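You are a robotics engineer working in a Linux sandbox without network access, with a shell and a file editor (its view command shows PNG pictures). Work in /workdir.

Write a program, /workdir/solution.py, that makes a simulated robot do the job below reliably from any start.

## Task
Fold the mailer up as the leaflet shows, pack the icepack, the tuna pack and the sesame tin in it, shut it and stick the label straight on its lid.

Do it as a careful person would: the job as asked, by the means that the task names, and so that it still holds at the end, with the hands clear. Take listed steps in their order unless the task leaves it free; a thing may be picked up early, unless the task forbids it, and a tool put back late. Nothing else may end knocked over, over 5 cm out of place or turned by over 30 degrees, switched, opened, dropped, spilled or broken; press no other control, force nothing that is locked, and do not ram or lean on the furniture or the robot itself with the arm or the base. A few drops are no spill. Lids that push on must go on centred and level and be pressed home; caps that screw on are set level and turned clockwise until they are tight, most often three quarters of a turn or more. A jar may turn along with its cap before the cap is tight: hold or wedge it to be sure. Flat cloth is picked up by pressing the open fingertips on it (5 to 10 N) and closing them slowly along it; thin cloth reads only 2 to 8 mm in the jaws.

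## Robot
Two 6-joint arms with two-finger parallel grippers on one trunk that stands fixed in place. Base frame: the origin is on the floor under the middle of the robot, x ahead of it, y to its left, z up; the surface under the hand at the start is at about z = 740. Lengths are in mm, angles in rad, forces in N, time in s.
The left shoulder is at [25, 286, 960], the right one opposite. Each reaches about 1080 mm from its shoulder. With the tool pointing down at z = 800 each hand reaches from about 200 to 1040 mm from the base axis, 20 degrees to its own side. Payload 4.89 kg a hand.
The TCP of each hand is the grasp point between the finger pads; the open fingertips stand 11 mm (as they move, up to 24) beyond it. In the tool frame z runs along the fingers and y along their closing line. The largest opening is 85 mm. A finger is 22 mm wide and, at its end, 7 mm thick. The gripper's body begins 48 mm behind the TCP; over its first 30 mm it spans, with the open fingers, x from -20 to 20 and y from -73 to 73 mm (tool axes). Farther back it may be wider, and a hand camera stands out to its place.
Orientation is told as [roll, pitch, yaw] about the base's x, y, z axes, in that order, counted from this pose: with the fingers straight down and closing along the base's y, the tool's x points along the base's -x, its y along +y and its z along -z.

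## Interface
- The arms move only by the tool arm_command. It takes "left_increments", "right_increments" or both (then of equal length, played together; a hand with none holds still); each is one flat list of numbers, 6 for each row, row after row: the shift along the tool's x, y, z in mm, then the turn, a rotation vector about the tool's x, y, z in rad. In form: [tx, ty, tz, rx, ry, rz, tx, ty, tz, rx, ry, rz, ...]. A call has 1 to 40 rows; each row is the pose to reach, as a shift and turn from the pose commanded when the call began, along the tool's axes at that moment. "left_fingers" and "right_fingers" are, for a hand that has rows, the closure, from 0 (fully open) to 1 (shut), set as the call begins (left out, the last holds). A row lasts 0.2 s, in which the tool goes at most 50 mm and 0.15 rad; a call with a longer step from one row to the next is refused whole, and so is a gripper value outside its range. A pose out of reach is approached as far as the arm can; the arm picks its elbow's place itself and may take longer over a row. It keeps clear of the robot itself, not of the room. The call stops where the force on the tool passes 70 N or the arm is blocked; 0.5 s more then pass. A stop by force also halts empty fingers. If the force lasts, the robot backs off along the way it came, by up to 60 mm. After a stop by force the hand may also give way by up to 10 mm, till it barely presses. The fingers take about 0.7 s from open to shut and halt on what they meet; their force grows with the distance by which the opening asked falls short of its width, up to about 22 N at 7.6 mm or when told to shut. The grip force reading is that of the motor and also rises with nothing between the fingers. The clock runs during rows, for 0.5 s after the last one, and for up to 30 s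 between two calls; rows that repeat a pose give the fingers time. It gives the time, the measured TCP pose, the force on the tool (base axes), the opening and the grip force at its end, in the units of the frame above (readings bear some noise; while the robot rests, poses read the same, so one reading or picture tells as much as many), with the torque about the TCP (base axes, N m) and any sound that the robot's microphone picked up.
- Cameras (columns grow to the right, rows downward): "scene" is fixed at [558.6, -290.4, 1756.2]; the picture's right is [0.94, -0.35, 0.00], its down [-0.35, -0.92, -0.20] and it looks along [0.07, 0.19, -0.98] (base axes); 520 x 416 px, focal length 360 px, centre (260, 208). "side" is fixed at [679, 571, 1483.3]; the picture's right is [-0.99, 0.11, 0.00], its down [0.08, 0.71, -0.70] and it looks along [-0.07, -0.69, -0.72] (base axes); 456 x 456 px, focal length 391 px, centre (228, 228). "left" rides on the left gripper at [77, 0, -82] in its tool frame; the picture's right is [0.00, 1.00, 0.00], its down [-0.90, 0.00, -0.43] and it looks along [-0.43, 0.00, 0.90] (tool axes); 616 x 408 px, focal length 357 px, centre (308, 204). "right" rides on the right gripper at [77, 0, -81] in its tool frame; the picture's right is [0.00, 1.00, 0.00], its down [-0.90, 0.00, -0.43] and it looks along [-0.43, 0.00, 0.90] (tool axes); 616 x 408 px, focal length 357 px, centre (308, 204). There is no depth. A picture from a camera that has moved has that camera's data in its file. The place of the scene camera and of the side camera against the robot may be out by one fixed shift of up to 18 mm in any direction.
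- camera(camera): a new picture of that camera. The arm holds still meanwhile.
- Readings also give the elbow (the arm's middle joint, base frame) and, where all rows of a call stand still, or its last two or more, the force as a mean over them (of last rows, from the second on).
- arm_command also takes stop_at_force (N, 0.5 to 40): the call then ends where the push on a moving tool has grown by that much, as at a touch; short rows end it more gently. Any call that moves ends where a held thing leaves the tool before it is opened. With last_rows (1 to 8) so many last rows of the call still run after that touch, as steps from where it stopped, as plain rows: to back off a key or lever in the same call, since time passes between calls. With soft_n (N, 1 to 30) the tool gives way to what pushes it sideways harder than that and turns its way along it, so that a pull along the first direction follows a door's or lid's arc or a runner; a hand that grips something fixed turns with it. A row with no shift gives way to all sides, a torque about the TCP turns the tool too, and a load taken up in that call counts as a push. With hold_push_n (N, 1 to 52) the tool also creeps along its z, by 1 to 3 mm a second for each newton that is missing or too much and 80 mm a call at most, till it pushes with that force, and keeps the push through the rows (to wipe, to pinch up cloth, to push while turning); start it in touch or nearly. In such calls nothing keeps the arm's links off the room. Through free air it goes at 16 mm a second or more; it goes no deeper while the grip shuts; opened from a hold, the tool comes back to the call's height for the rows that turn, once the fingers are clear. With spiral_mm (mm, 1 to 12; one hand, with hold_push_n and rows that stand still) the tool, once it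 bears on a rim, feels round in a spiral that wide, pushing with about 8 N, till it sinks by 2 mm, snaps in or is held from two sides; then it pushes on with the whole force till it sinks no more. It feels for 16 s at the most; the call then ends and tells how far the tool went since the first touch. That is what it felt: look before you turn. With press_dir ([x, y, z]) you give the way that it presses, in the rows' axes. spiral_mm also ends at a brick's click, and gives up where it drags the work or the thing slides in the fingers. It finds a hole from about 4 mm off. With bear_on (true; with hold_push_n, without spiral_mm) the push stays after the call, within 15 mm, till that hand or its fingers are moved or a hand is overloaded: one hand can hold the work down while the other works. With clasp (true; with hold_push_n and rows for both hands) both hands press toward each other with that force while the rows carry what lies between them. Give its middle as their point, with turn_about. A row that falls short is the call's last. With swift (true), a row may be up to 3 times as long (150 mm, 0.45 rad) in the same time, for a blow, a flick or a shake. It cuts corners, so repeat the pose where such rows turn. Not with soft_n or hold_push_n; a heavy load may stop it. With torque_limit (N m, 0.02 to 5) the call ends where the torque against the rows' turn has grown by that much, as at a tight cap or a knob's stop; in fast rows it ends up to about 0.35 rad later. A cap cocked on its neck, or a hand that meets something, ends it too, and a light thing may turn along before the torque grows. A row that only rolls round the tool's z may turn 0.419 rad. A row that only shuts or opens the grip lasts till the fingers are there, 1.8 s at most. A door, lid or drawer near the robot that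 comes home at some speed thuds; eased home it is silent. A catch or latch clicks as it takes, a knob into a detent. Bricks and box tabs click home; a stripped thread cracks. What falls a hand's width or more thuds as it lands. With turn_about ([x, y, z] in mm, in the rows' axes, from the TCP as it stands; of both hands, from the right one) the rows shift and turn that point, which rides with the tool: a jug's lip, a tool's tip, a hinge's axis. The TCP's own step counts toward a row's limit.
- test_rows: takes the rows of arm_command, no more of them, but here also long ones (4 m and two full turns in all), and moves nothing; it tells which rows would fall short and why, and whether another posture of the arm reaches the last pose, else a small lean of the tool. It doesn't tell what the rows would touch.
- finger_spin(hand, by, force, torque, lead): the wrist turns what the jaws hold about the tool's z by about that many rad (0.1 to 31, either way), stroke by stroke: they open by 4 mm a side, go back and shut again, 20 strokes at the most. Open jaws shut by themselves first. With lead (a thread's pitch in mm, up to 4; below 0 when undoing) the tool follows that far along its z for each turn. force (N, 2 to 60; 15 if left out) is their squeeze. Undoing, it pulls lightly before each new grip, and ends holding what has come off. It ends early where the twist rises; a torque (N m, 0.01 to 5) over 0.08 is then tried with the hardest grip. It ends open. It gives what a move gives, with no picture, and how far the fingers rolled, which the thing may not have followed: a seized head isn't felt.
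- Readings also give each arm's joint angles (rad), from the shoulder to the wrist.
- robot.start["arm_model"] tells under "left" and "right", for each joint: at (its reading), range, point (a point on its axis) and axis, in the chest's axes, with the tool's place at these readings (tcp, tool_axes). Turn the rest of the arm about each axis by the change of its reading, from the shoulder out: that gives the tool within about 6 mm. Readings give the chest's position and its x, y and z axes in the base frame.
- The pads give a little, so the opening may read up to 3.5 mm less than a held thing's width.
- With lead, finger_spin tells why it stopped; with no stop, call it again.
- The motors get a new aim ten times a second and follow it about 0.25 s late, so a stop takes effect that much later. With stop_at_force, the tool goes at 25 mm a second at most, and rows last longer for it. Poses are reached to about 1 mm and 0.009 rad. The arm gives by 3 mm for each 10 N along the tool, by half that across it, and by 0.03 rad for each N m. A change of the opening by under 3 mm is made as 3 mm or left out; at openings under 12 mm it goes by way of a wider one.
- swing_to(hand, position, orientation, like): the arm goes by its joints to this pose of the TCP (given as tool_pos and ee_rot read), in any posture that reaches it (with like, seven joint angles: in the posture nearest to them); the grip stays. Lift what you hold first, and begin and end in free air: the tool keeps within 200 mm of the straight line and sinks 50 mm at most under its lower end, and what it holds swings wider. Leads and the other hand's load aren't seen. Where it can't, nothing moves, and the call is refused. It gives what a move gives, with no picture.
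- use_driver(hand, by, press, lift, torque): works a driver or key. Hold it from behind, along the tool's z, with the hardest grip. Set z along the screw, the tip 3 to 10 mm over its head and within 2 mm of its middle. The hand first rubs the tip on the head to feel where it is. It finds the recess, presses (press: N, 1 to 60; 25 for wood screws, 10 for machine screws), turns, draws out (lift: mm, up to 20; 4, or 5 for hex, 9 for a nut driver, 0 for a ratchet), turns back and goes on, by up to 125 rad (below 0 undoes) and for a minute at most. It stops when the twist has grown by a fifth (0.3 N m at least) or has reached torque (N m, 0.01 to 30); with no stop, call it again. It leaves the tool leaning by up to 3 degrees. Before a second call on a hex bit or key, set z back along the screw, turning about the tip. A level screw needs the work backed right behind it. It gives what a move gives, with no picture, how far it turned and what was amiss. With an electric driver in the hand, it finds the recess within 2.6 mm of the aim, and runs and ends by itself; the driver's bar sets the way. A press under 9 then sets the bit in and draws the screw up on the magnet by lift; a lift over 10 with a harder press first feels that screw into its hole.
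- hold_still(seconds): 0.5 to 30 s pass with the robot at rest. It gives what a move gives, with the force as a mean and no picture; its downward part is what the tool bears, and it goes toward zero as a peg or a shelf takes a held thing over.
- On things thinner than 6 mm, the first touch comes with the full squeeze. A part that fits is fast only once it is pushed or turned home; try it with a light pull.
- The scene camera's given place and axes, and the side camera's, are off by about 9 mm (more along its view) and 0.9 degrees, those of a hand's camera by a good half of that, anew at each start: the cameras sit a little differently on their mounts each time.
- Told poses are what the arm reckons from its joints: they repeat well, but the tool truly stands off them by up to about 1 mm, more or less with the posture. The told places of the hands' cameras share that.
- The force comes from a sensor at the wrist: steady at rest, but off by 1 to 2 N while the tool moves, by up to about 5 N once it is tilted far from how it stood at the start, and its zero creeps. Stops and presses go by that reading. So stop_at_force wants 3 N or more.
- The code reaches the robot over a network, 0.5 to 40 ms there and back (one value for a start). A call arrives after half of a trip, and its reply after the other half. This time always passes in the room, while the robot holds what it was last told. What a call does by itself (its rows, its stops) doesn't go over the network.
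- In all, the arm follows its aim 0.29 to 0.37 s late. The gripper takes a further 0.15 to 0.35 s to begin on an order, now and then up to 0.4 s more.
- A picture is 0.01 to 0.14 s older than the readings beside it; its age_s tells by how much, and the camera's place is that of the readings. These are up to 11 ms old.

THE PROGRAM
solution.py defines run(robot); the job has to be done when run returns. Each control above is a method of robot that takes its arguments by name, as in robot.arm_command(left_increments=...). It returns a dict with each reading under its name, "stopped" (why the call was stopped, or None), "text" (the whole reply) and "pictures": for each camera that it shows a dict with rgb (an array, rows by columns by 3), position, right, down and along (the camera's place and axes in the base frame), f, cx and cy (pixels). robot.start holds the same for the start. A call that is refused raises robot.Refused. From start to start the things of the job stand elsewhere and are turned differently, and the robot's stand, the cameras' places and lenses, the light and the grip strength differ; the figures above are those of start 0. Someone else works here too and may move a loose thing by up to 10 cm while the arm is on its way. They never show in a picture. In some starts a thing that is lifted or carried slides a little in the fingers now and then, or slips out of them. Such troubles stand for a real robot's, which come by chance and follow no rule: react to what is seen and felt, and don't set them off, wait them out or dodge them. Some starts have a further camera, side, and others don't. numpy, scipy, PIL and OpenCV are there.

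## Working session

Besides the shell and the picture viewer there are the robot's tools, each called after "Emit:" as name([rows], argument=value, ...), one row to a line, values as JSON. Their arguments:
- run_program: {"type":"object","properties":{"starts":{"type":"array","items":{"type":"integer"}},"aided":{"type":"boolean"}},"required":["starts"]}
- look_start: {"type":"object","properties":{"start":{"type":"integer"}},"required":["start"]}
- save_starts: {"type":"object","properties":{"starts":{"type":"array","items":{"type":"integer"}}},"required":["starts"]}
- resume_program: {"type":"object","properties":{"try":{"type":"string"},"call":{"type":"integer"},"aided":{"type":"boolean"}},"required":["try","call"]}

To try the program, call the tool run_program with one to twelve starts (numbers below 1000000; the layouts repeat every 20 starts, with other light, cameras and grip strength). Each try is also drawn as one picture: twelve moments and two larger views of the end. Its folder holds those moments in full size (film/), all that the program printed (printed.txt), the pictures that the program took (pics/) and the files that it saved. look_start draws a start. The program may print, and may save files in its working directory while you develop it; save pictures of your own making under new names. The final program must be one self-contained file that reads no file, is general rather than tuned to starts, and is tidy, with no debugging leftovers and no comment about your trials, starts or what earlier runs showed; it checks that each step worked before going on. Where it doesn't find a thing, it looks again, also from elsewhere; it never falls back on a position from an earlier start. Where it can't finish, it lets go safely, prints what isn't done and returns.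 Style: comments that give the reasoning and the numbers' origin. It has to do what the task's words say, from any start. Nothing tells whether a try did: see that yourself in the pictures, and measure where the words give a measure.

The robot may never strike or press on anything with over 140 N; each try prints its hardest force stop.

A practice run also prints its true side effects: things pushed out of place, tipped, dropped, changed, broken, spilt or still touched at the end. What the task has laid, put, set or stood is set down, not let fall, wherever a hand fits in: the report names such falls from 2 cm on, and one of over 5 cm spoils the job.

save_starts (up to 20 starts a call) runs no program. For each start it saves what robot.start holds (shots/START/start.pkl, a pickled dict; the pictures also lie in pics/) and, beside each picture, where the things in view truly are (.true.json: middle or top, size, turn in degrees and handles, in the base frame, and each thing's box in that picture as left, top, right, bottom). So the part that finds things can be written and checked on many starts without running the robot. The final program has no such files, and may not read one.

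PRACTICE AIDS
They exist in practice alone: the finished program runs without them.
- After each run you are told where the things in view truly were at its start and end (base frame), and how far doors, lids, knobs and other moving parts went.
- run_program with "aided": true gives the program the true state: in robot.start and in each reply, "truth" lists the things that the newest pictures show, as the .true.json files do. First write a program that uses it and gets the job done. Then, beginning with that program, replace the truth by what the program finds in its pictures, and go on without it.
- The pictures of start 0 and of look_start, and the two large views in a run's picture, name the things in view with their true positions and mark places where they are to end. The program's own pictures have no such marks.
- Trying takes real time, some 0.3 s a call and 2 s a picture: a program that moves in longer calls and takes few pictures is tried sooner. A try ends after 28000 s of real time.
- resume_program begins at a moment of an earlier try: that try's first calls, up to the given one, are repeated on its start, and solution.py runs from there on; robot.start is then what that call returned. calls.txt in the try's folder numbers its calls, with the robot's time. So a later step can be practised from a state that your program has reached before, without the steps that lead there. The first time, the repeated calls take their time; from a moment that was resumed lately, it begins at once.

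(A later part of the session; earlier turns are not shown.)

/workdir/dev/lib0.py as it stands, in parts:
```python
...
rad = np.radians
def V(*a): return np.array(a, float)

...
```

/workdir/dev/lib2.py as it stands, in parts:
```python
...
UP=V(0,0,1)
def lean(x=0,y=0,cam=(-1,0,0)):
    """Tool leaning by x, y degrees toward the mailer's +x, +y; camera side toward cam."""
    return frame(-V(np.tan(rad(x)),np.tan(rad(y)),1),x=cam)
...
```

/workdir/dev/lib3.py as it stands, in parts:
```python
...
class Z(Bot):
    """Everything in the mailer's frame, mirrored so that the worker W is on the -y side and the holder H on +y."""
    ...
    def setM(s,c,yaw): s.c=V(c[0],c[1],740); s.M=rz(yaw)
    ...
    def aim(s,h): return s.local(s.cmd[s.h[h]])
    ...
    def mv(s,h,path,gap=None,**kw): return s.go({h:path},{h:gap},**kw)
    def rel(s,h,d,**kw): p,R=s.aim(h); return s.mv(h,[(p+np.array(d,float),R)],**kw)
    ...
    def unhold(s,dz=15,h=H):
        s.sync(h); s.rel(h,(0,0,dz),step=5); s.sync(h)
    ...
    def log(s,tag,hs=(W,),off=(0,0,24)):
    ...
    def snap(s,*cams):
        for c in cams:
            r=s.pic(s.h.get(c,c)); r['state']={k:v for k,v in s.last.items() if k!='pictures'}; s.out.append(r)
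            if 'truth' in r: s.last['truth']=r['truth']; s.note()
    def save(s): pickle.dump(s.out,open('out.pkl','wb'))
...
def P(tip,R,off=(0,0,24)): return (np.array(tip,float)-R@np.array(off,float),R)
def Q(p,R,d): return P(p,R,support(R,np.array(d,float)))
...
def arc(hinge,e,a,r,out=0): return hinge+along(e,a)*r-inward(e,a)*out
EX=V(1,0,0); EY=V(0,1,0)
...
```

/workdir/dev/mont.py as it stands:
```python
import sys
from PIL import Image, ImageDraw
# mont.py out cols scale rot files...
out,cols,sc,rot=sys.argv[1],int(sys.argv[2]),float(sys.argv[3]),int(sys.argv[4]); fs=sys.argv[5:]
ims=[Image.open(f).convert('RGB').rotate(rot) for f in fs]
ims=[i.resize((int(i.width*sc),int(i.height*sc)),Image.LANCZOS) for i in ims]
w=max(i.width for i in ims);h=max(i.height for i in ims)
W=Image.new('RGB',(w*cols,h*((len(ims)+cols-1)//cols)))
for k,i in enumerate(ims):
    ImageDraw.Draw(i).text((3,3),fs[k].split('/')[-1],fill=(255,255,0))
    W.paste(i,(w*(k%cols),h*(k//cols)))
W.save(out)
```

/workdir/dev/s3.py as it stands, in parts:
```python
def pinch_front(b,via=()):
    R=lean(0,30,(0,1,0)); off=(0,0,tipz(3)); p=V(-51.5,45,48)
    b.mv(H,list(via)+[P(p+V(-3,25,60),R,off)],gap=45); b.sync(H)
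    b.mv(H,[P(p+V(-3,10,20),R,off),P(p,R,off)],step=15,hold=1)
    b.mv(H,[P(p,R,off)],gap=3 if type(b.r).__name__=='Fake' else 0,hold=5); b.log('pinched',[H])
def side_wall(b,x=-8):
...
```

```bash
cd /workdir; tail -n 22 runs/023_start3/printed.txt; ls runs/023_start3 runs/023_start3/pics; cat dev/fake.py dev/off.py dev/kin.py
```

```text
[done] t=107 |W [-104.4 19.8 102.9] F[0.6 -0.9 0.1] g0.0 |M[7. 1. 2.] -91 t0 FW=86 BW=85 Lfe=-16 Lbe=-17 Rfe=-16
pose [537. -29.] -1.0
[90] t=124 |W [16.3 -91. 15.4] F[0.4 -0.3 0.7] g0.0 |M[0. -1. 1.] -91 t0 FW=86 BW=91 Lfe=-16 Lbe=-17 Rfe=-16 Rbe=88
[162] t=127 |W [29.7 -55.2 13.3] F[-1.4 0.4 1.2] g0.0 |M[0. -1. 1.] -91 t0 FW=86 BW=81 Lfe=-16 Lbe=-17 Rfe=-16 Rbe=159
[ear] t=131 |W [24.7 -153.6 48.5] F[-0.8 0.7 0. ] g0.0 |M[0. -1. 1.] -91 t0 FW=86 BW=80 Lfe=-16 Lbe=-17 Rbe=84
[90] t=137 |W [-16.7 -90.9 15.3] F[-0.6 -0.2 1. ] g0.0 |M[0. -1. 1.] -91 t0 FW=90 Lfe=-16 Lbe=-17 Rfe=88 Rbe=84
[162] t=140 |W [-29.7 -54.5 13.7] F[0.5 -0.2 0.5] g0.0 |M[0. -1. 1.] -91 t0 FW=79 BW=80 Lfe=-16 Lbe=-17 Rfe=161 Rbe=84
[ear] t=144 |W [-25.8 -152.3 48.6] F[-0.2 1.7 -0.1] g0.0 |M[0. -1. 1.] -91 t0 FW=79 BW=80 Lfe=-16 Lbe=-17 Rfe=87
pose [537.1 -29.8] -1.2
[pinched] t=154 |H [-51.7 45.9 47.7] F[-0.2 -0.1 1.2] g2.9 |M[-1. 1. 2.] -91 t0 FW=90 BW=79 Lfe=-16 Lbe=-17 Rfe=87 Rbe=84
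[rolled] t=157 |H [-51.6 53. 53.5] F[0. -0.9 1.7] g2.9 |M[-1. 2. 14.] -92 t8 FW=91 BW=79 Lfe=-16 Lbe=-16 Lout=7
[up] t=162 |W [-7.6 -149.4 107.4] F[0.3 -0.3 0. ] g0.0 |H [-51.5 45.4 48.2] F[-0.5 0.4 0.9] g2.9 |M[-1. 1. 2.] -91 t0 FW=89 BW=79 Lfe=-16 Rfe=87 Rbe=84 Rout=60 Rtop=8 Rin=7
[opened] t=164 |W [-6.8 -190. 77.5] F[0. 0.1 0.8] g85.3 |M[-1. 1. 2.] -91 t0 FW=89 BW=78 Lfe=-16 Lbe=-16 Rfe=87 Rout=61 Rtop=4 Rin=4
[190] t=168 |W [-6.4 -68.2 41.4] F[0.1 -0.3 3.2] g85.3 |H [-51.4 45.4 48. ] F[-0.5 1.5 0.3] g2.9 |M[-1. 1. 2.] -91 t0 FW=90 BW=79 Lfe=-16 Rfe=90 Rbe=90 Rout=90 Rtop=62 Rin=40
[205] t=169 |W [-6.9 -60.8 39.4] F[-0.1 -0.3 2.1] g59.2 |M[-1. -0. 2.] -91 t0 FW=90 BW=79 Lfe=-16 Rfe=90 Rbe=90 Rout=90 Rtop=63 Rin=56
[220] t=170 |W [-7.6 -65.5 33.7] F[-0.2 0.9 2.6] g47.6 |M[-1. -0. 2.] -91 t0 FW=90 BW=79 Lfe=-16 Rfe=90 Rbe=89 Rout=90 Rtop=63 Rin=70
[235] t=172 |W [-7.3 -72.6 33.4] F[-0. 1.2 1.7] g36.0 |M[-1. 1. 2.] -91 t0 FW=90 BW=79 Lfe=-16 Rfe=89 Rbe=89 Rout=88 Rtop=68 Rin=78
[250] t=174 |W [-7.7 -78.4 33.9] F[0.1 0.5 0.2] g24.4 |M[-1. -0. 2.] -91 t0 FW=89 BW=79 Lfe=-16 Rfe=89 Rbe=89 Rout=89 Rtop=69 Rin=92
[262] t=176 |W [-8.2 -82.5 35.1] F[1.3 0.2 -0.1] g14.8 |M[-1. -0. 2.] -91 t0 FW=90 BW=79 Lfe=-16 Rfe=89 Rbe=89 Rout=90 Rtop=69 Rin=104
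[pinch] t=178 |W [-8.2 -85. 35.8] F[0.6 -0.2 -0.5] g9.3 |H [-51.7 45.5 48.7] F[-0.9 0.4 2.3] g2.9 |M[-1. -0. 3.] -91 t0 FW=90 BW=79 Lfe=-16 Rfe=90 Rbe=90 Rout=90 Rtop=69 Rin=111
[open] t=180 |W [-8.2 -84.5 36.1] F[0.4 0.9 0.1] g30.4 |M[-1. -0. 2.] -92 t0 FW=90 BW=79 Lfe=-16 Rfe=89 Rbe=89 Rout=89 Rtop=63 Rin=100
[end] t=181 |W [-8.1 -84.8 116.2] F[0.5 -0.4 0.2] g29.9 |M[-1. -0. 2.] -91 t0 FW=89 Lfe=-16 Rfe=87 Rbe=84 Rout=51 Rtop=39 Rin=61
runs/023_start3:
calls.txt
film
film.png
out.pkl
pics
printed.txt
solution.py

runs/023_start3/pics:
061_side.json
061_side.png
065_scene.json
065_scene.png
084_scene.json
084_scene.png
092_side.json
092_side.png
098_side.json
098_side.png
106_side.json
106_side.png
109_right.json
109_right.png
110_scene.json
110_scene.png
111_side.json
111_side.png
"""Offline stand-in: fixed base, kinematic grippers, plastic creases. Reports which gripper part touches what."""
import numpy as np, mujoco, pickle, cv2, sys
from scipy.spatial.transform import Rotation as Rot
sys.path.insert(0,'/workdir/dev'); from kin import Arm
R0=np.diag([-1.,1,-1])
def mir(p): return [(x,-y) for x,y in p]
ear=lambda s:[(s*55,86.5),(s*119.5,86.5),(s*119.5,110),(s*104.5,134),(s*55,134)]
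wing=[(125,80),(131,97),(141,116),(154,131),(167,139),(194,139),(215,80)]
PAN=[('base',None,None,None,[(-50,-87),(50,-87),(50,87),(-50,87)],0),
('FW','base',(-51.5,0),(0,1,0),[(-122,-86),(-53,-86),(-53,86),(-122,86)],174),
('BW','base',(51.5,0),(0,-1,0),[(53,-86),(120,-86),(120,86),(53,86)],174),
('LID','BW',(121.5,0),(0,-1,0),[(123,-78),(220,-78),(220,78),(123,78)],157),
('TUCK','LID',(221.5,0),(0,-1,0),[(223,-73),(265,-73),(279,-67),(285,-53),(285,53),(279,67),(265,73),(223,73)],146)]
for s,c in((1,'L'),(-1,'R')):
    f=(lambda p:p) if s>0 else mir
    PAN+=[(c+'fe','FW',(0,s*85),(s,0,0),f(ear(-1)),65),(c+'be','BW',(0,s*85),(s,0,0),f(ear(1)),65),
    (c+'out','base',(0,s*88.5),(s,0,0),f([(-53,90),(53,90),(53,156.5),(-53,156.5)]),106),
    (c+'top',c+'out',(0,s*158),(s,0,0),f([(-50,159.5),(50,159.5),(50,163.5),(-50,163.5)]),100),
    (c+'in',c+'top',(0,s*165),(s,0,0),f([(-49.5,166.5),(49.5,166.5),(47,232),(-47,232)]),100),
    (c+'wing','LID',(0,s*79),(s,0,0),f(wing),91)]
def hand_boxes(gap):
    """(name, centre, half sizes, rotation) in tool axes."""
    o=[('body',(0,0,-97),(20,37,27),0),('small',(-44,0,-102),(13,15,19),0),('cam',(82,0,-101),(18,15,16),0),('stalk',(50,0,-112),(16,8,5),0)]
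    yj=gap/2+7.7; phi=np.arctan2(37,44)-np.arcsin((yj-13.2)/57.5); zj=-77.5+np.sqrt(57.5**2-(yj-13.2)**2); zt=zj+44.5
    for s in(1,-1):
        def bar(n,a,b,hx,hw):
            a=np.array(a);b=np.array(b);m=(a+b)/2;d=b-a
            o.append((n,(0,s*m[0],m[1]),(hx,hw,np.hypot(*d)/2+hw*0.6),-s*np.arctan2(d[0],d[1])))
        o.append(('pad',(0,s*(gap/2+3.25),zt-18.75),(11,3.25,18.75),0)); o.append(('backing',(0,s*(gap/2+9.7),zt-25),(7.5,3.3,18.5),0))
        bar('follower',(yj,zj),(yj+18,zj-6.5),13.5,6); bar('link',(13.2,-77.5),(yj,zj),19.5,6)
        d=(30.6+31.5*np.cos(phi)+3.76*np.sin(phi),-83.5+31.5*np.sin(phi)-3.76*np.cos(phi))
        bar('coupler',d,(yj+18,zj-6.5),13.5,6.5); bar('driver',(30.6,-83.5),d,13.5,8)
    return o
class Fake:
    fake=True
    class Refused(Exception): pass
    def __init__(s,k=3,c=(530,-29),yaw=0.,extra=''):
        st=pickle.load(open(f'/workdir/shots/{k}/start.pkl','rb')); s.arm={h:Arm(st,h) for h in('left','right')}; s.q={h:s.arm[h].q0.copy() for h in s.arm}
        s.c=np.array([*c,740.]); s.M=Rot.from_euler('z',yaw).as_matrix()
        mesh=''.join(f'<mesh name="{n}" vertex="'+' '.join(f'{x/1e3} {y/1e3} {z}' for x,y in p for z in(0,.003))+'"/>' for n,_,_,_,p,_ in PAN)
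        def body(n):
            _,_,h,a,_,L=[p for p in PAN if p[0]==n][0]
            j=f'<joint name="{n}" pos="{h[0]/1e3} {h[1]/1e3} .0015" axis="{a[0]} {a[1]} {a[2]}" damping="{L*2e-5}" armature="2e-5" stiffness="{L*.004}" range="-150 {100 if n[1:] in("top","in") else 185}"/>' if h else ''
            return f'<body name="{n}">{j}<geom name="{n}" type="mesh" mesh="{n}" density="150" contype="1" conaffinity="1" friction=".4"/>'+''.join(body(p[0]) for p in PAN if p[1]==n)+'</body>'
        hands=''
        for h,ct in(('left',2),('right',4)):
            for i,(n,_,hs,_) in enumerate(hand_boxes(0)):
                hands+=f'<body mocap="true" pos="0 0 2"><geom name="{h[0]}.{n}.{i}" type="box" size="{hs[0]/1e3} {hs[1]/1e3} {hs[2]/1e3}" contype="1" conaffinity="0" friction=".4"/></body>'
            hands+=f'<body mocap="true" pos="0 0 2"><geom name="{h[0]}.cyl" type="cylinder" size=".0385 .07" contype="1" conaffinity="0"/></body>'
        ex=''.join(f'<exclude body1="{a}" body2="{b}"/>' for a,b in [('base',p[0]) for p in PAN if p[1]=='base']+[(c+'out',c+'in') for c in 'LR'])
        s.m=mujoco.MjModel.from_xml_string(f'<mujoco><option timestep=".002" integrator="implicitfast"/><default><geom solref=".005 1"/></default><asset>{mesh}</asset><worldbody><geom name="table" type="plane" size="1 1 1" pos="0 0 -.0002" contype="1" conaffinity="0"/>{hands}{body("base")}{extra}</worldbody><contact>{ex}</contact></mujoco>')
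        s.d=mujoco.MjData(s.m); s.J=[s.m.joint(i).name for i in range(s.m.njnt)]; s.L=np.array([[p[5] for p in PAN if p[0]==n][0] for n in s.J])
        s.peak=np.zeros(s.m.njnt); s.lock={}
        s.pose={h:(np.array(st[h+'_tool_pos']),Rot.from_euler('xyz',st[h+'_ee_rot']).as_matrix()@R0) for h in s.arm}; s.gap={h:85. for h in s.arm}
        s.t=0; s.n=0; s.place(); s.st=st; s.start=s.reply(None); s.start['arm_model']=st['arm_model']; s.start['chest position']=st['chest position']; s.shots=[]; s.quiet=False
    def put(s,**a):
        for n,v in a.items():
            i=s.J.index(n); s.d.qpos[i]=s.m.qpos_spring[i]=np.radians(v); s.peak[i]=abs(np.radians(v/0.62+16))
    def latch(s,*names):
        for n in names: s.put(**{n:90}); s.lock[n]=1
    def place(s):
        k=0
        for h in('left','right'):
            p,R=s.pose[h]; p=s.M.T@(p-s.c); R=s.M.T@R
            for n,c,hs,a in hand_boxes(s.gap[h])+[('cyl',(0,0,-170),0,0)]:
                s.d.mocap_pos[k]=(p+R@np.array(c,float))/1e3; ca,sa=np.cos(a),np.sin(a)
                mujoco.mju_mat2Quat(s.d.mocap_quat[k],(R@np.array([[1,0,0],[0,ca,-sa],[0,sa,ca]])).ravel()); k+=1
    def step(s):
        mujoco.mj_step(s.m,s.d,4); q=s.d.qpos; s.peak=np.maximum(s.peak,abs(q)); y=np.radians(16); sb=np.maximum(y,y+0.38*(s.peak-y))
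        s.m.jnt_stiffness[:]=s.L*.0013/sb; s.m.qpos_spring[:]=np.clip(s.m.qpos_spring,q-sb,q+sb)
        for n in s.lock: i=s.J.index(n); s.m.jnt_stiffness[i]=20; s.m.qpos_spring[i]=np.pi/2
        f=np.zeros(6)
        for i,c in enumerate(s.d.contact):
            a,b=s.m.geom(c.geom1).name,s.m.geom(c.geom2).name
            if '.' in b: a,b=b,a
            if '.' in a: k=a[:a.rindex('.')] if a.count('.')>1 else a; s.hit[k+'>'+b]=max(s.hit.get(k+'>'+b,0),-c.dist*1e3)
    def clear(s):
        n=len(hand_boxes(0))+1; G=[s.m.geom(i) for i in range(s.m.ngeom)]; Lg=[g.id for g in G if g.name[:2]=='l.']; Rg=[g.id for g in G if g.name[:2]=='r.']
        for a in Lg+Rg:
            for b,nm in [(0,'table'),(s.m.geom('base').id,'base')]+([(b,s.m.geom(b).name) for b in Rg] if a in Lg else []):
                d=mujoco.mj_geomDistance(s.m,s.d,a,b,0.01,None)*1e3
                if d<(5 if '.' in nm else 1.5 if 'pad' not in s.m.geom(a).name and 'backing' not in s.m.geom(a).name else -1.5): k=s.m.geom(a).name.rsplit('.',1)[0]+'>'+nm; s.hit[k]=max(s.hit.get(k,-9),-d)
    def reply(s,stop):
        r={'stopped':stop,'text':'','clock':s.t,'pictures':{}}
        for h in s.arm:
            p,R=s.pose[h]; r[h+'_tool_pos']=list(p); r[h+'_ee_rot']=list(Rot.from_matrix(R@R0).as_euler('xyz')); r[h+'_contact_force']=[0,0,0]; r[h+'_finger_gap']=round(s.gap[h],1)
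            q=s.q[h]; r[h+'_joint angles']=[q[0],q[1],0,*q[2:]]
        import __main__; N={v:k for k,v in __main__.SHORT.items()}
        r['truth']=[{'name':N[n],'now':np.degrees(s.d.qpos[i])} for i,n in enumerate(s.J)]+[{'name':'mailer','centre':list(s.c+[0,0,1]),'yaw':np.degrees(np.arctan2(s.M[1,0],s.M[0,0]))-90,'tilt':0}]
        for t in r['truth'][:-1]: t['name']=t['name']
        return r
    def camera(s,camera): return {'truth':s.reply(None)['truth'],'pictures':{}}
    def hold_still(s,seconds): return s.reply(None)
    def arm_command(s,**a):
        s.n+=1; s.hit={}; rows={h:np.reshape(a[h+'_increments'],(-1,6)) for h in s.arm if h+'_increments' in a}; p0=dict(s.pose); stop=None
        want={h:85*(1-a[h+'_fingers']) if h+'_fingers' in a else s.gap[h] for h in s.arm}; prev={h:np.zeros(6) for h in rows}; N=len(next(iter(rows.values())))
        for i in list(range(N))+[N-1]*2:
            for k in range(1,26):
                for h in rows:
                    v=prev[h]+(rows[h][i]-prev[h])*k/25; p,R=p0[h]; s.pose[h]=(p+R@v[:3],R@Rot.from_rotvec(v[3:]).as_matrix()); s.gap[h]+=np.clip(want[h]-s.gap[h],-1,1)
                s.place(); s.step()
                if 'stop_at_force' in a and max([0]+[v for k,v in s.hit.items() if k[0]==h[0]])>0.3: stop='touch'; break
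                if 'stop_at_force' in a and s.pose[h][0][2]+s.pose[h][1][2,2]*21.5<741 and rows[h][-1,2]>3: stop='touch'; break
            if stop: break
            s.t+=0.2; s.clear()
            for h in rows:
                prev[h]=rows[h][i]; s.q[h],e=s.arm[h].ik(*s.pose[h],s.q[h])
                if e>1: s.hit[h[0]+'.REACH']=max(s.hit.get(h[0]+'.REACH',0),e)
        bad={k:round(v,1) for k,v in s.hit.items() if not s.quiet or v>0.6 or not('pad' in k or 'backing' in k)}
        if bad: print('   call',s.n,' '.join(f'{k}:{v}' for k,v in bad.items()))
        return s.reply(stop)
    def draw(s,name='',views=((-150,30),(-90,5),(180,5),(180,89))):
        """Painter's rendering from several sides; azimuth of the eye in the mailer's frame."""
        from scipy.spatial import ConvexHull
        mujoco.mj_forward(s.m,s.d); faces=[]
        for g in range(1,s.m.ngeom):
            G=s.m.geom(g); R=s.d.geom_xmat[g].reshape(3,3); p=s.d.geom_xpos[g]
            if G.type==7: i=G.dataid[0]; v=s.m.mesh_vert[s.m.mesh_vertadr[i]:][:s.m.mesh_vertnum[i]]
            elif G.type==6: v=np.array([(a,b,c) for a in(1,-1) for b in(1,-1) for c in(1,-1)])*G.size
            else: v=np.array([(np.cos(t)*G.size[0],np.sin(t)*G.size[0],z*G.size[1]) for t in np.arange(10)*np.pi/5 for z in(1,-1)])
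            v=(v@R.T+p)*1e3; col=(60,60,220) if G.name[:2]=='r.' else (60,170,60) if G.name[:2]=='l.' else (230,170,110)
            H=ConvexHull(v); faces+=[(v[t],e[:3],col) for t,e in zip(H.simplices,H.equations)]
        ims=[]; S=330; yy,xx=np.mgrid[:S,:S]
        for az,el in views:
            az,el=np.radians([az,el]); e=np.array([np.cos(az)*np.cos(el),np.sin(az)*np.cos(el),np.sin(el)]); r=np.array([-np.sin(az),np.cos(az),0]); u=np.cross(e,r)
            im=np.full((S,S,3),255,np.uint8); zb=np.full((S,S),-1e9)
            for v,n,col in faces:
                if n@e<1e-3: continue
                w=v-(0,0,70); q=np.c_[w@r,-w@u]*0.8+S/2; m=np.zeros((S,S),np.uint8); cv2.fillConvexPoly(m,np.round(q*16).astype(np.int32),1,shift=4); k=m>0
                z=(w[0]@n-(xx[k]-S/2)/0.8*(r@n)+(yy[k]-S/2)/0.8*(u@n))/(n@e); z=np.clip(z,(w@e).min(),(w@e).max()); ok=z>zb[k]; idx=yy[k][ok],xx[k][ok]
                zb[idx]=z[ok]; im[idx]=np.array(col)*(0.65+0.35*(n@np.array([-.35,-.5,.8])))
            ims.append(im)
        im=np.hstack(ims); cv2.putText(im,name,(4,14),0,.5,(0,0,0)); s.shots.append(im); cv2.imwrite('/workdir/tmp/f.png',np.vstack(s.shots[-4:]))
import sys; sys.path.insert(0,'/workdir/dev')
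for f in ['lib0','lib1','lib2','lib3']+sorted(x[:-3] for x in __import__('os').listdir('/workdir/dev') if x[0]=='s' and x.endswith('.py')): exec(open(f'/workdir/dev/{f}.py').read())
from fake import Fake
def new(k=3,c=(530,-29),yaw=0,**state):
    r=Fake(k,c,rad(yaw)); r.quiet=True; r.put(**state); b=Z(r); b.setM(c,rad(yaw)); return r,b
def jump(r,b,h,pose,gap=0):
    n=b.h[h]; r.pose[n]=b.cmd[n]=b.world(pose); r.gap[n]=gap; r.place(); r.q[n],_=r.arm[n].ik(*r.pose[n],r.q[n],it=200); b.last=r.reply(None)
exec(sys.stdin.read())
import numpy as np
from scipy.spatial.transform import Rotation as Rot
def rod(a,t):
    K=np.array([[0,-a[2],a[1]],[a[2],0,-a[0]],[-a[1],a[0],0]]); return np.eye(3)+np.sin(t)*K+(1-np.cos(t))*K@K
class Arm:
    def __init__(s,start,h):
        m=start['arm_model'][h]; i=[0,1,3,4,5,6]; s.i=i
        s.q0=np.array(m['at'])[i]; s.rng=np.array(m['range'])[i]
        o=np.array(start['chest position'])
        s.pt=np.array(m['point'])[i]+o; s.ax=np.array(m['axis'])[i]; s.ax/=np.linalg.norm(s.ax,axis=1)[:,None]
        s.p=np.array(m['tcp'])+o; s.R=Rot.from_matrix(np.array(m['tool_axes']).T).as_matrix()
    def fk(s,q):
        R=np.eye(3); t=np.zeros(3); P=[];A=[]
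        for k in range(6):
            P.append(R@s.pt[k]+t); A.append(R@s.ax[k])
            r=rod(s.ax[k],q[k]-s.q0[k]); t=t+R@(s.pt[k]-r@s.pt[k]); R=R@r
        return R@s.p+t,R@s.R,np.array(P),np.array(A)
    def ik(s,p,R,q,it=40):
        q=q.copy()
        for _ in range(it):
            pp,RR,P,A=s.fk(q); e=np.r_[p-pp,300*Rot.from_matrix(R@RR.T).as_rotvec()]
            if np.linalg.norm(e)<0.05: break
            J=np.vstack([np.cross(A,pp-P).T,300*A.T]); d=J.T@np.linalg.solve(J@J.T+25*np.eye(6),e)
            q=np.clip(q+d*min(1,0.3/np.abs(d).max()),s.rng[:,0],s.rng[:,1])
        return q,np.linalg.norm(e)
```

```bash
cd /workdir; python3 dev/mont.py tmp/m.png 2 1.6 0 runs/023_start3/pics/098_side.png runs/023_start3/pics/106_side.png runs/023_start3/pics/109_right.png runs/023_start3/pics/111_side.png; python3 - <<'E'
import pickle,json
st=pickle.load(open('shots/3/start.pkl','rb'))
import glob
t=json.load(open(glob.glob('shots/3/pics/*scene.true.json')[0]))
for x in t if isinstance(t,list) else t['things']: print(x)
E
```

```text
{'name': 'mailer', 'centre': [530.0, -29.0, 741.0], 'size': [176.0, 103.0, 3.0], 'yaw': -93.0, 'tilt': 0, 'foot_top_z': [740.0, 743.0], 'box': [197, 232, 285, 303]}
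{'name': 'icepack', 'centre': [795.0, 201.0, 752.0], 'size': [105.0, 52.0, 16.0], 'yaw': -140.0, 'tilt': 0, 'foot_top_z': [744.0, 760.0], 'box': [173, 115, 206, 158]}
{'name': 'mailer inside', 'top': [534.0, -29.0, 743.0], 'size': [132.0, 76.0], 'yaw': -93.0}
{'name': 'tuna pack', 'centre': [689.0, 328.0, 752.0], 'size': [100.0, 48.0, 16.0], 'yaw': -140.0, 'tilt': 0, 'foot_top_z': [744.0, 760.0], 'box': [110, 137, 142, 182]}
{'name': 'sesame tin', 'centre': [742.0, 265.0, 752.0], 'size': [50.0, 50.0, 16.0], 'yaw': -140.0, 'tilt': 0, 'foot_top_z': [744.0, 760.0], 'box': [147, 137, 168, 157]}
{'name': 'label', 'centre': [595.0, -463.0, 815.0], 'size': [90.0, 46.0, 0.0], 'yaw': -75.0, 'tilt': 0, 'foot_top_z': [815.0, 816.0], 'box': [425, 297, 469, 310]}
{'name': 'mailer right back ear', 'centre': [609.0, -141.0, 741.0], 'handles': [[605.0, -158.0, 741.0]], 'moves': 'turns', 'axis': [-1.0, 0.05, 0.0], 'pivot': [613.0, -119.0, 741.0], 'now': 0.0, 'shut_open': [90.0, 0.0], 'box': [285, 233, 311, 265]}
{'name': 'mailer right inner wall', 'centre': [520.0, -228.0, 741.0], 'handles': [[518.0, -255.0, 741.0]], 'moves': 'turns', 'axis': [-1.0, 0.05, 0.0], 'pivot': [521.0, -194.0, 741.0], 'now': -0.0, 'shut_open': [90.0, 0.0], 'box': [302, 274, 344, 325]}
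{'name': 'mailer right wall top', 'centre': [521.0, -191.0, 741.0], 'moves': 'turns', 'axis': [-1.0, 0.05, 0.0], 'pivot': [522.0, -187.0, 741.0], 'now': -0.0, 'shut_open': [90.0, 0.0], 'box': [299, 273, 316, 314]}
{'name': 'mailer right lid wing', 'centre': [695.0, -141.0, 741.0], 'handles': [[703.0, -168.0, 741.0]], 'moves': 'turns', 'axis': [-1.0, 0.05, 0.0], 'pivot': [695.0, -115.0, 741.0], 'now': 0.0, 'shut_open': [90.0, 0.0], 'box': [292, 196, 326, 232]}
{'name': 'mailer right outer wall', 'centre': [523.0, -153.0, 741.0], 'moves': 'turns', 'axis': [-1.0, 0.05, 0.0], 'pivot': [525.0, -117.0, 741.0], 'now': -0.0, 'shut_open': [90.0, 0.0], 'box': [269, 260, 315, 315]}
{'name': 'goods tray', 'centre': [742.0, 265.0, 744.0], 'size': [140.0, 260.0, 8.0], 'yaw': -140.0, 'tilt': 0, 'foot_top_z': [740.0, 748.0], 'box': [100, 109, 216, 190]}
{'name': 'label feeder', 'centre': [653.0, -447.0, 777.0], 'size': [120.0, 118.0, 75.0], 'yaw': -75.0, 'tilt': 0, 'foot_top_z': [740.0, 815.0]}
{'name': 'mailer back wall', 'centre': [616.0, -34.0, 741.0], 'moves': 'turns', 'axis': [-0.05, -1.0, 0.0], 'pivot': [581.0, -32.0, 741.0], 'now': -0.0, 'shut_open': [90.0, 0.0], 'box': [216, 206, 295, 260]}
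{'name': 'mailer right front ear', 'centre': [439.0, -132.0, 741.0], 'handles': [[442.0, -149.0, 741.0]], 'moves': 'turns', 'axis': [-1.0, 0.05, 0.0], 'pivot': [438.0, -109.0, 741.0], 'now': -0.0, 'shut_open': [90.0, 0.0], 'box': [257, 303, 286, 334]}
{'name': 'mailer lid', 'centre': [701.0, -38.0, 741.0], 'moves': 'turns', 'axis': [-0.05, -1.0, 0.0], 'pivot': [651.0, -36.0, 741.0], 'now': -0.0, 'shut_open': [90.0, 0.0], 'box': [231, 172, 306, 231]}
```

View /workdir/tmp/m.png

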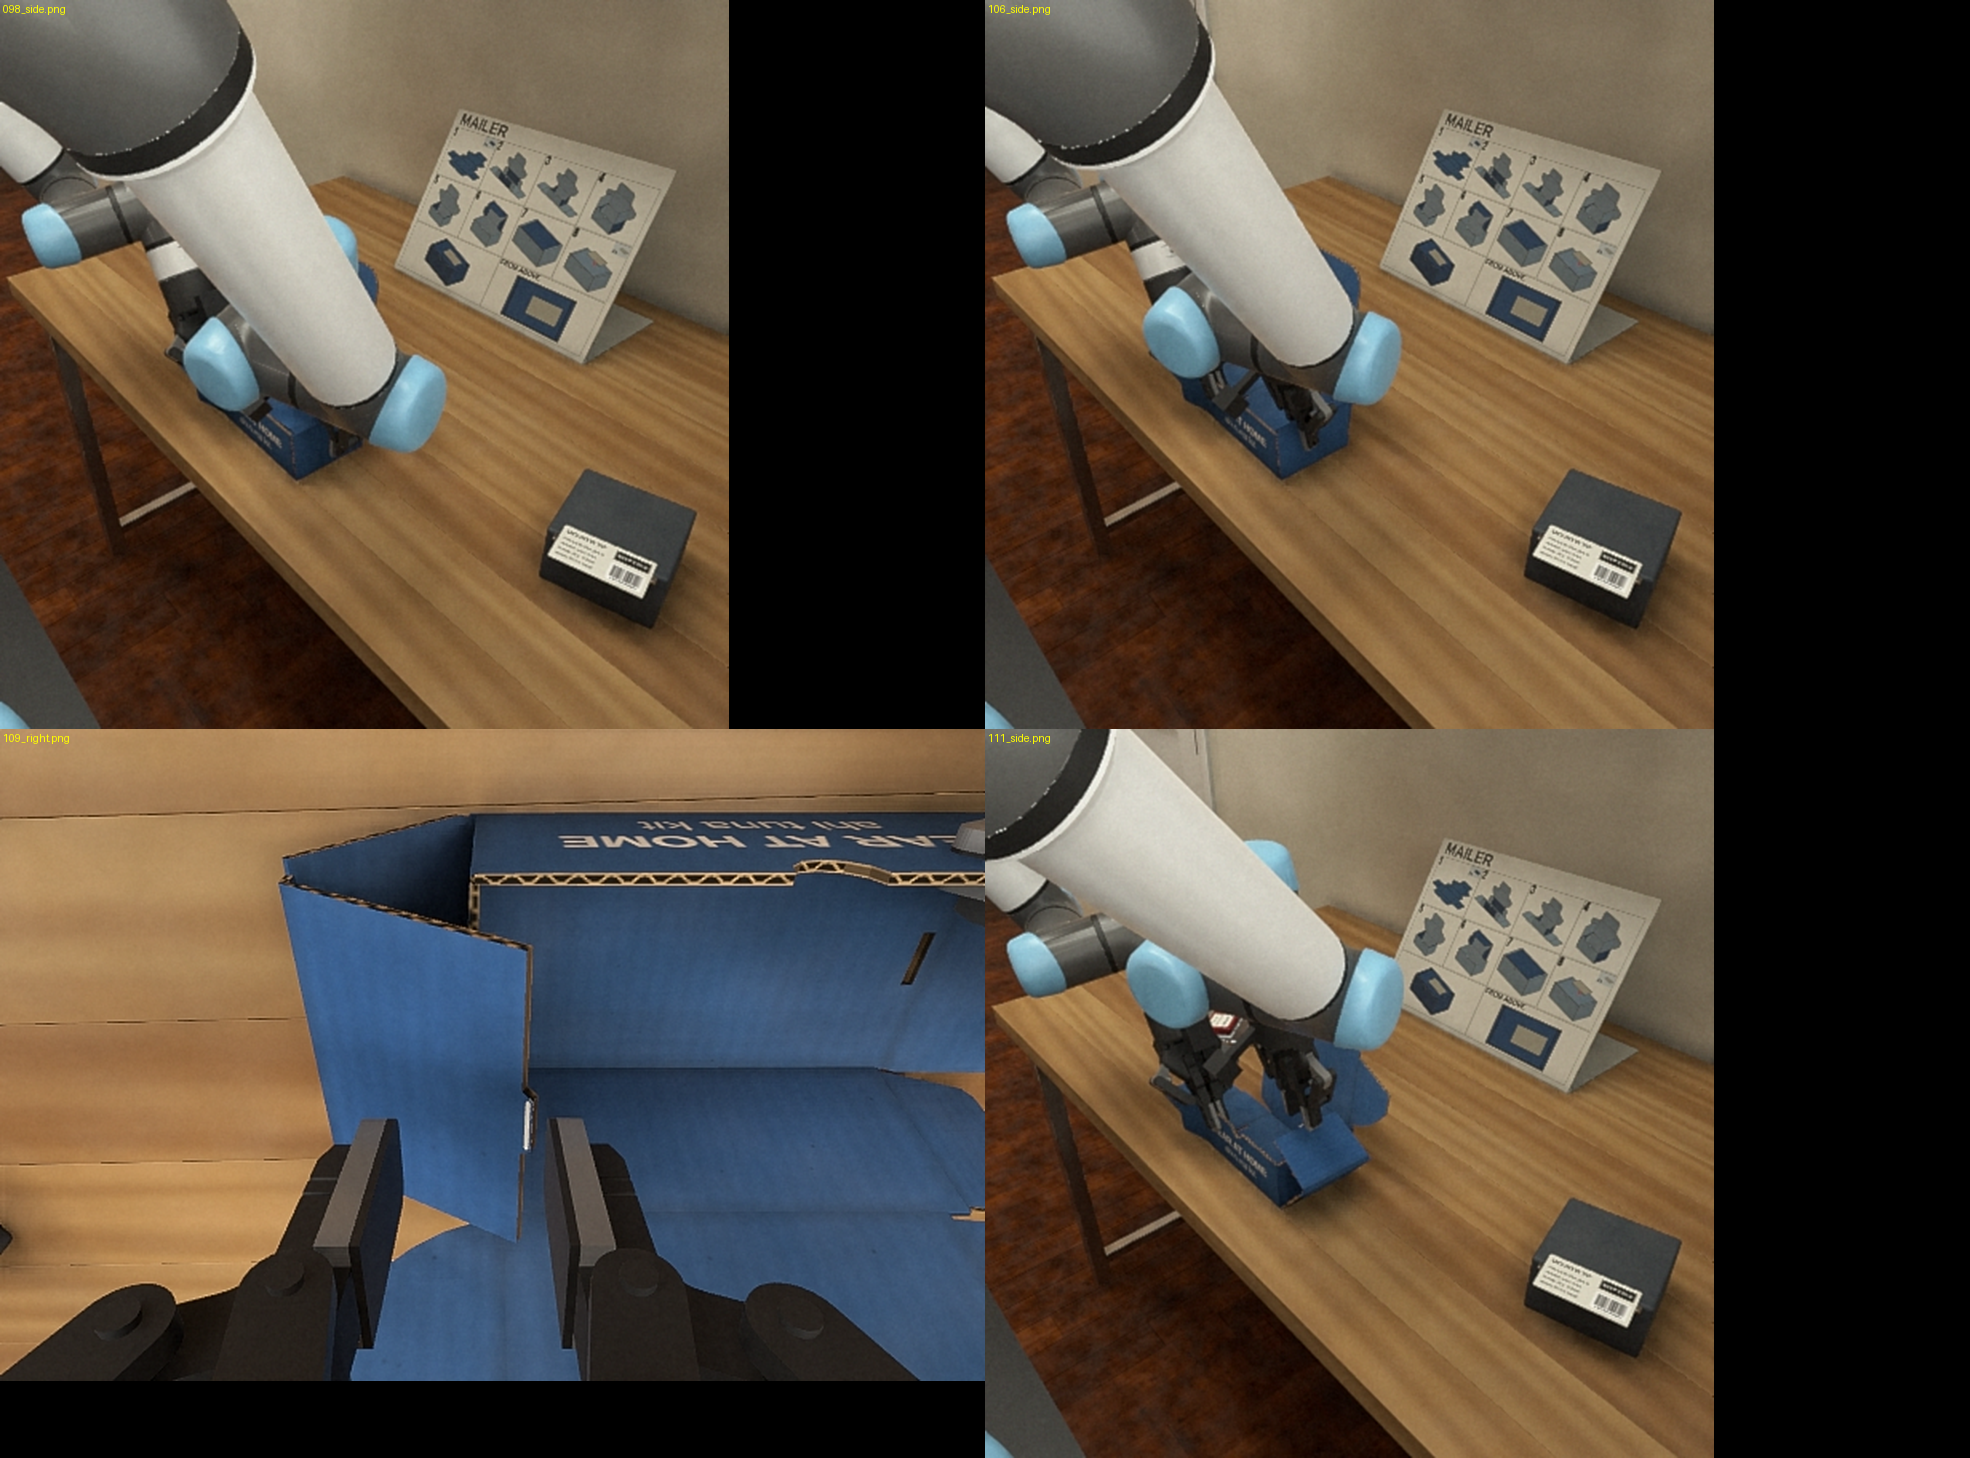

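```bash
cd /workdir; cat > dev/e10.py <<'E'
def run(robot):
    b = Z(robot); b.setM((537.1,-29.8),rad(-1.2))
    b.snap('side'); b.log('start',[W,H])
    for k in range(5):
        b.rel(W,(0,0,-2),hold=2); b.log(k,[W,H])
    b.mv(W,[b.aim(W)],gap=30,hold=3); b.log('open'); b.rel(W,(0,0,80)); b.snap(W,'side'); b.log('end')
    b.save()
E
dev/mk e10
```

```text
(no output)
```

Emit:
resume_program(try="runs/023_start3", call=80, aided=true)

```text
start 3: the program ran to its end; ended at 188 s after 10 calls; force stops 0; side effects: kit box front is still touched; picture: runs/024_start3/film.png
truly, at the start (base frame, mm): mailer middle [530.0, -29.0, 741.0], turned -93.0 degrees; icepack middle [795.0, 201.0, 752.0], turned -140.0 degrees; mailer inside top [534.0, -29.0, 743.0], turned -93.0 degrees; tuna pack middle [689.0, 328.0, 752.0], turned -140.0 degrees; sesame tin middle [742.0, 265.0, 752.0], turned -140.0 degrees; label middle [595.0, -463.0, 815.0], turned -75.0 degrees; mailer right back ear middle [609.0, -141.0, 741.0], turned to 0.0 degrees (shut 90.0, open 0.0); mailer right inner wall middle [520.0, -228.0, 741.0], turned to -0.0 degrees (shut 90.0, open 0.0); mailer right wall top middle [521.0, -191.0, 741.0], turned to -0.0 degrees (shut 90.0, open 0.0); mailer right lid wing middle [695.0, -141.0, 741.0], turned to 0.0 degrees (shut 90.0, open 0.0); mailer right outer wall middle [523.0, -153.0, 741.0], turned to -0.0 degrees (shut 90.0, open 0.0); goods tray middle [742.0, 265.0, 744.0], turned -140.0 degrees; label feeder middle [653.0, -447.0, 777.0], turned -75.0 degrees; mailer back wall middle [616.0, -34.0, 741.0], turned to -0.0 degrees (shut 90.0, open 0.0); mailer right front ear middle [439.0, -132.0, 741.0], turned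 to -0.0 degrees (shut 90.0, open 0.0); mailer lid middle [701.0, -38.0, 741.0], turned to -0.0 degrees (shut 90.0, open 0.0)
truly, at the end (base frame, mm): mailer middle [536.0, -29.0, 742.0], turned -91.0 degrees; icepack middle [795.0, 201.0, 752.0], turned -140.0 degrees; mailer inside top [540.0, -30.0, 743.0], turned -91.0 degrees; tuna pack middle [689.0, 328.0, 752.0], turned -140.0 degrees; sesame tin middle [742.0, 265.0, 752.0], turned -140.0 degrees; label middle [595.0, -463.0, 815.0], turned -75.0 degrees; mailer right inner wall middle [534.0, -130.0, 817.0], turned to 66.0 degrees (shut 90.0, open 0.0); mailer left front ear middle [481.0, 79.0, 775.0], turned to -16.2 degrees (shut 90.0, open 0.0); mailer front wall middle [485.0, -28.0, 776.0], turned to 89.4 degrees (shut 90.0, open 0.0); mailer right wall top middle [533.0, -162.0, 800.0], turned to 39.4 degrees (shut 90.0, open 0.0); mailer right lid wing middle [605.0, -134.0, 859.0], turned to 1.0 degrees (shut 90.0, open 0.0); mailer right front ear middle [505.0, -115.0, 775.0], turned to 87.3 degrees (shut 90.0, open 0.0); mailer right back ear middle [569.0, -118.0, 778.0], turned to 83.6 degrees (shut 90.0, open 0.0); mailer right outer wall middle [534.0, -140.0, 769.0], turned to 51.2 degrees (shut 90.0, open 0.0); mailer left outer wall middle [539.0, 94.0, 742.0], turned to 0.6 degrees (shut 90.0, open 0.0); mailer lid middle [608.0, -31.0, 860.0], turned to 0.7 degrees (shut 90.0, open 0.0)
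truly, parts that move: mailer right back ear turns from 90 (shut) to 0 (open) degrees: 0 at the start, -17.3 to 158.8 on the way, 83.6 at the end; mailer right inner wall turns from 90 (shut) to 0 (open) degrees: -0 at the start, -0 to 111.1 on the way, 66 at the end; mailer right wall top turns from 90 (shut) to 0 (open) degrees: -0 at the start, -0 to 69.5 on the way, 39.4 at the end; mailer right lid wing turns from 90 (shut) to 0 (open) degrees: 0 at the start, 0 to 1 on the way, 1 at the end; mailer right outer wall turns from 90 (shut) to 0 (open) degrees: -0 at the start, -0 to 90.3 on the way, 51.2 at the end; mailer back wall turns from 90 (shut) to 0 (open) degrees: -0 at the start, -0 to 91.3 on the way, 80.1 at the end; mailer right front ear turns from 90 (shut) to 0 (open) degrees: -0 at the start, -36.1 to 160.7 on the way, 87.3 at the end; mailer lid turns from 90 (shut) to 0 (open) degrees: -0 at the start, -0 to 1.5 on the way, 0.7 at the end
[start] t=178 |W [-8.1 -84.9 35.6] F[0.6 -0.2 -0.5] g9.3 |H [-51.6 45.4 48.9] F[-0.9 0.4 2.3] g2.9 |M[-1. -0. 3.] -91 t0 FW=90 BW=79 Lfe=-16 Rfe=90 Rbe=90 Rout=90 Rtop=69 Rin=111
[0] t=179 |W [-8.1 -84.9 34.3] F[0.2 -0.1 0. ] g9.3 |H [-51.5 45.4 48. ] F[-0.3 0.3 0.8] g2.9 |M[-1. 1. 2.] -91 t0 FW=90 BW=79 Lfe=-16 Rfe=90 Rbe=90 Rout=90 Rtop=70 Rin=110
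[1] t=180 |W [-8.1 -84.8 34. ] F[0.2 -0.7 4.4] g9.3 |H [-51.6 45.4 48. ] F[-0.4 0.5 0.4] g2.9 |M[-1. 1. 2.] -91 t0 FW=90 BW=80 Lfe=-16 Rfe=90 Rbe=90 Rout=90 Rtop=70 Rin=110
[2] t=181 |W [-8. -84.7 34. ] F[-1. -1.2 9.5] g9.3 |H [-51.6 45.4 48.1] F[-0.2 0.6 0.2] g2.9 |M[-1. 1. 2.] -91 t0 FW=90 BW=80 Lfe=-16 Rfe=90 Rbe=90 Rout=90 Rtop=69 Rin=111
[3] t=183 |W [-7.7 -84.6 34. ] F[-2.6 -2. 14.2] g9.3 |H [-51.6 45.5 48.1] F[0.2 1. 0.1] g2.9 |M[-1. 1. 2.] -91 t0 FW=90 BW=80 Lfe=-16 Rfe=90 Rbe=90 Rout=90 Rtop=69 Rin=111
[4] t=184 |W [-7.6 -84.5 33.9] F[-1.2 -1.7 18.2] g9.3 |H [-51.5 45.5 48.2] F[0.4 1. 0.2] g2.9 |M[-1. 1. 2.] -91 t0 FW=90 BW=80 Lfe=-16 Rfe=90 Rbe=90 Rout=90 Rtop=69 Rin=111
[open] t=186 |W [-7.7 -84.5 34. ] F[0.2 0.6 0.9] g30.4 |M[-1. -0. 2.] -91 t0 FW=90 BW=80 Lfe=-16 Rfe=89 Rbe=89 Rout=89 Rtop=62 Rin=102
[end] t=188 |W [-8.2 -84.8 106.3] F[-0. 0.5 0.4] g29.9 |M[-1. 1. 2.] -91 t0 FW=89 Lfe=-16 Rfe=87 Rbe=84 Rout=51 Rtop=39 Rin=66
```

```bash
cd /workdir; cat >> dev/s3.py <<'E'
def nudge(b,to=104):
    R=lean(12,-20); Hn=V(51.5,-35,1.5)
    def ps(a,out=1.5): return Q(arc(Hn,EX,a,205,out),R,-EX)
    p,_=ps(68)
    b.mv(W,[(V(30,-190,230),R),(p+V(0,-80,50),R),(p,R)]+[ps(a) for a in np.arange(74,to+1,6)],gap=0,hold=1); b.log('nudge')
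    b.mv(W,[ps(a) for a in np.arange(to-6,79,-6)],step=15); b.rel(W,(0,-130,30)); b.log('nudged')
E
cat > dev/e10.py <<'E'
def run(robot):
    b = Z(robot); b.setM((537.1,-29.8),rad(-1.2))
    nudge(b)
    b.unhold(); pinch_front(b,[Q((-10,150,110),lean(0,45),-UP),Q((-50,130,130),lean(0,35,(-1,1,0)),-UP)])
    b.mv(W,[P((-8,-260,200),lean(0,-40))])
    side_wall(b)
    b.mv(W,[b.aim(W)],gap=30,hold=3); b.log('open'); b.rel(W,(0,0,80)); b.snap(W,'side'); b.log('end')
    b.save()
E
dev/mk e10
```

```text
(no output)
```

Emit:
resume_program(try="runs/023_start3", call=61, aided=true)

```text
start 3: the program ran to its end; ended at 190 s after 27 calls; force stops 0; side effects: kit box front is still touched; picture: runs/025_start3/film.png
truly, at the start (base frame, mm): mailer middle [530.0, -29.0, 741.0], turned -93.0 degrees; icepack middle [795.0, 201.0, 752.0], turned -140.0 degrees; mailer inside top [534.0, -29.0, 743.0], turned -93.0 degrees; tuna pack middle [689.0, 328.0, 752.0], turned -140.0 degrees; sesame tin middle [742.0, 265.0, 752.0], turned -140.0 degrees; label middle [595.0, -463.0, 815.0], turned -75.0 degrees; mailer right back ear middle [609.0, -141.0, 741.0], turned to 0.0 degrees (shut 90.0, open 0.0); mailer right inner wall middle [520.0, -228.0, 741.0], turned to -0.0 degrees (shut 90.0, open 0.0); mailer right wall top middle [521.0, -191.0, 741.0], turned to -0.0 degrees (shut 90.0, open 0.0); mailer right lid wing middle [695.0, -141.0, 741.0], turned to 0.0 degrees (shut 90.0, open 0.0); mailer right outer wall middle [523.0, -153.0, 741.0], turned to -0.0 degrees (shut 90.0, open 0.0); goods tray middle [742.0, 265.0, 744.0], turned -140.0 degrees; label feeder middle [653.0, -447.0, 777.0], turned -75.0 degrees; mailer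 back wall middle [616.0, -34.0, 741.0], turned to -0.0 degrees (shut 90.0, open 0.0); mailer right front ear middle [439.0, -132.0, 741.0], turned to -0.0 degrees (shut 90.0, open 0.0); mailer lid middle [701.0, -38.0, 741.0], turned to -0.0 degrees (shut 90.0, open 0.0)
truly, at the end (base frame, mm): mailer middle [537.0, -30.0, 742.0], turned -91.0 degrees; icepack middle [795.0, 201.0, 752.0], turned -140.0 degrees; mailer inside top [541.0, -30.0, 743.0], turned -91.0 degrees; tuna pack middle [689.0, 328.0, 752.0], turned -140.0 degrees; sesame tin middle [742.0, 265.0, 752.0], turned -140.0 degrees; label middle [595.0, -463.0, 815.0], turned -75.0 degrees; mailer left front ear middle [481.0, 79.0, 776.0], turned to -16.2 degrees (shut 90.0, open 0.0); mailer front wall middle [485.0, -28.0, 777.0], turned to 89.6 degrees (shut 90.0, open 0.0); mailer right wall top middle [535.0, -115.0, 813.0], turned to 74.9 degrees (shut 90.0, open 0.0); mailer right lid wing middle [598.0, -134.0, 860.0], turned to 1.0 degrees (shut 90.0, open 0.0); mailer right inner wall middle [535.0, -111.0, 780.0], turned to 104.3 degrees (shut 90.0, open 0.0); mailer right outer wall middle [535.0, -118.0, 777.0], turned to 89.8 degrees (shut 90.0, open 0.0); mailer right front ear middle [506.0, -114.0, 776.0], turned to 89.5 degrees (shut 90.0, open 0.0); mailer left outer wall middle [540.0, 94.0, 742.0], turned to 0.6 degrees (shut 90.0, open 0.0); mailer right back ear middle [568.0, -115.0, 778.0], turned to 89.5 degrees (shut 90.0, open 0.0); mailer lid middle [601.0, -31.0, 861.0], turned to 3.2 degrees (shut 90.0, open 0.0)
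truly, parts that move: mailer right back ear turns from 90 (shut) to 0 (open) degrees: 0 at the start, -17.3 to 158.8 on the way, 89.5 at the end; mailer right inner wall turns from 90 (shut) to 0 (open) degrees: -0 at the start, -0 to 109 on the way, 104.3 at the end; mailer right wall top turns from 90 (shut) to 0 (open) degrees: -0 at the start, -0 to 89.7 on the way, 74.9 at the end; mailer right lid wing turns from 90 (shut) to 0 (open) degrees: 0 at the start, 0 to 1 on the way, 1 at the end; mailer right outer wall turns from 90 (shut) to 0 (open) degrees: -0 at the start, -0 to 90.3 on the way, 89.8 at the end; mailer back wall turns from 90 (shut) to 0 (open) degrees: -0 at the start, -0 to 92.8 on the way, 83 at the end; mailer right front ear turns from 90 (shut) to 0 (open) degrees: -0 at the start, -36.1 to 160.7 on the way, 89.5 at the end; mailer lid turns from 90 (shut) to 0 (open) degrees: -0 at the start, -0 to 16.7 on the way, 3.2 at the end
[nudge] t=149 |W [14.5 -33.9 196.9] F[1.9 0. 1.8] g0.0 |M[-0. -0. 1.] -91 t0 FW=79 BW=93 LID=17 TUCK=3 Lfe=-16 Lbe=-17
[nudged] t=152 |W [100.3 -163.3 229.3] F[-0.3 0.8 0.3] g0.0 |M[-0. -0. 1.] -91 t0 FW=79 BW=87 LID=4 Lfe=-16 Lbe=-17
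[pinched] t=162 |H [-51.3 44.8 47.6] F[-0.1 -0.2 0.8] g2.9 |M[-0. 1. 2.] -91 t0 FW=90 BW=85 LID=3 Lfe=-16 Lbe=-17 Rfe=87
[rolled] t=167 |H [-51. 52.6 53.7] F[0. -0.8 1.8] g2.9 |M[-0. 2. 15.] -91 t8 FW=90 BW=84 LID=3 Lfe=-16 Lbe=-17 Lout=8
[up] t=171 |W [-6.6 -148.9 107.6] F[0.3 0. 0.2] g0.0 |H [-51.1 45.5 48.3] F[-0.4 1. 0.9] g2.9 |M[-0. 1. 2.] -91 t0 FW=90 BW=84 Lfe=-16 Rfe=87 Rbe=84 Rout=60 Rtop=8 Rin=7
[opened] t=174 |W [-5.8 -190.6 78.2] F[0.1 0.3 0.9] g85.3 |M[-0. 1. 2.] -91 t0 FW=90 BW=83 Lfe=-16 Lbe=-17 Rfe=87 Rout=61 Rtop=5 Rin=4
[190] t=178 |W [-5.7 -68.5 41.5] F[0.1 0.5 3.2] g85.3 |H [-50.9 45.4 48. ] F[-0.5 0.7 -0.2] g2.9 |M[-0. 1. 2.] -91 t0 FW=90 BW=82 Lfe=-16 Rfe=90 Rbe=90 Rout=90 Rtop=86 Rin=14
[205] t=179 |W [-6.8 -61.2 39.3] F[0.9 -0.2 2.8] g59.2 |M[-0. 1. 2.] -91 t0 FW=90 BW=83 Lfe=-16 Rfe=90 Rbe=90 Rout=90 Rtop=88 Rin=28
[220] t=180 |W [-6.8 -66. 34.1] F[0.1 1.2 2.6] g47.3 |M[-0. 1. 2.] -91 t0 FW=90 BW=83 Lfe=-16 Rfe=90 Rbe=90 Rout=90 Rtop=89 Rin=43
[235] t=182 |W [-7.3 -72.3 33.3] F[-0.2 2.3 1.3] g35.7 |M[-0. -0. 2.] -91 t0 FW=90 BW=83 Lfe=-16 Rfe=90 Rbe=90 Rout=90 Rtop=90 Rin=56
[250] t=183 |W [-7.6 -78.3 34.1] F[0.6 1.8 0.4] g23.5 |M[-0. -0. 2.] -92 t0 FW=90 BW=83 Lfe=-16 Rfe=90 Rbe=89 Rout=90 Rtop=90 Rin=70
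[262] t=185 |W [-7.2 -82. 35.1] F[0.3 3.8 0.4] g18.3 |M[-0. -1. 2.] -91 t1 FW=90 BW=83 Lfe=-16 Rfe=89 Rbe=89 Rout=89 Rtop=83 Rin=84
[pinch] t=187 |W [-7.2 -84.8 35.5] F[0.7 1.6 0.8] g9.6 |H [-50.9 44.8 48. ] F[-0.3 -1.5 0.2] g2.9 |M[-0. -0. 2.] -91 t0 FW=90 BW=83 Lfe=-16 Rfe=90 Rbe=90 Rout=90 Rtop=71 Rin=109
[open] t=189 |W [-7.2 -84.8 35.5] F[0.3 0.5 0.4] g30.4 |M[-0. 1. 2.] -91 t0 FW=90 BW=83 Lfe=-16 Rfe=90 Rbe=90 Rout=90 Rtop=74 Rin=105
[end] t=190 |W [-7.3 -84.8 115.9] F[0.2 0.1 -0.1] g30.4 |M[-0. -0. 2.] -91 t0 FW=90 LID=3 Lfe=-16 Rfe=90 Rbe=90 Rout=90 Rtop=75 Rin=104
```

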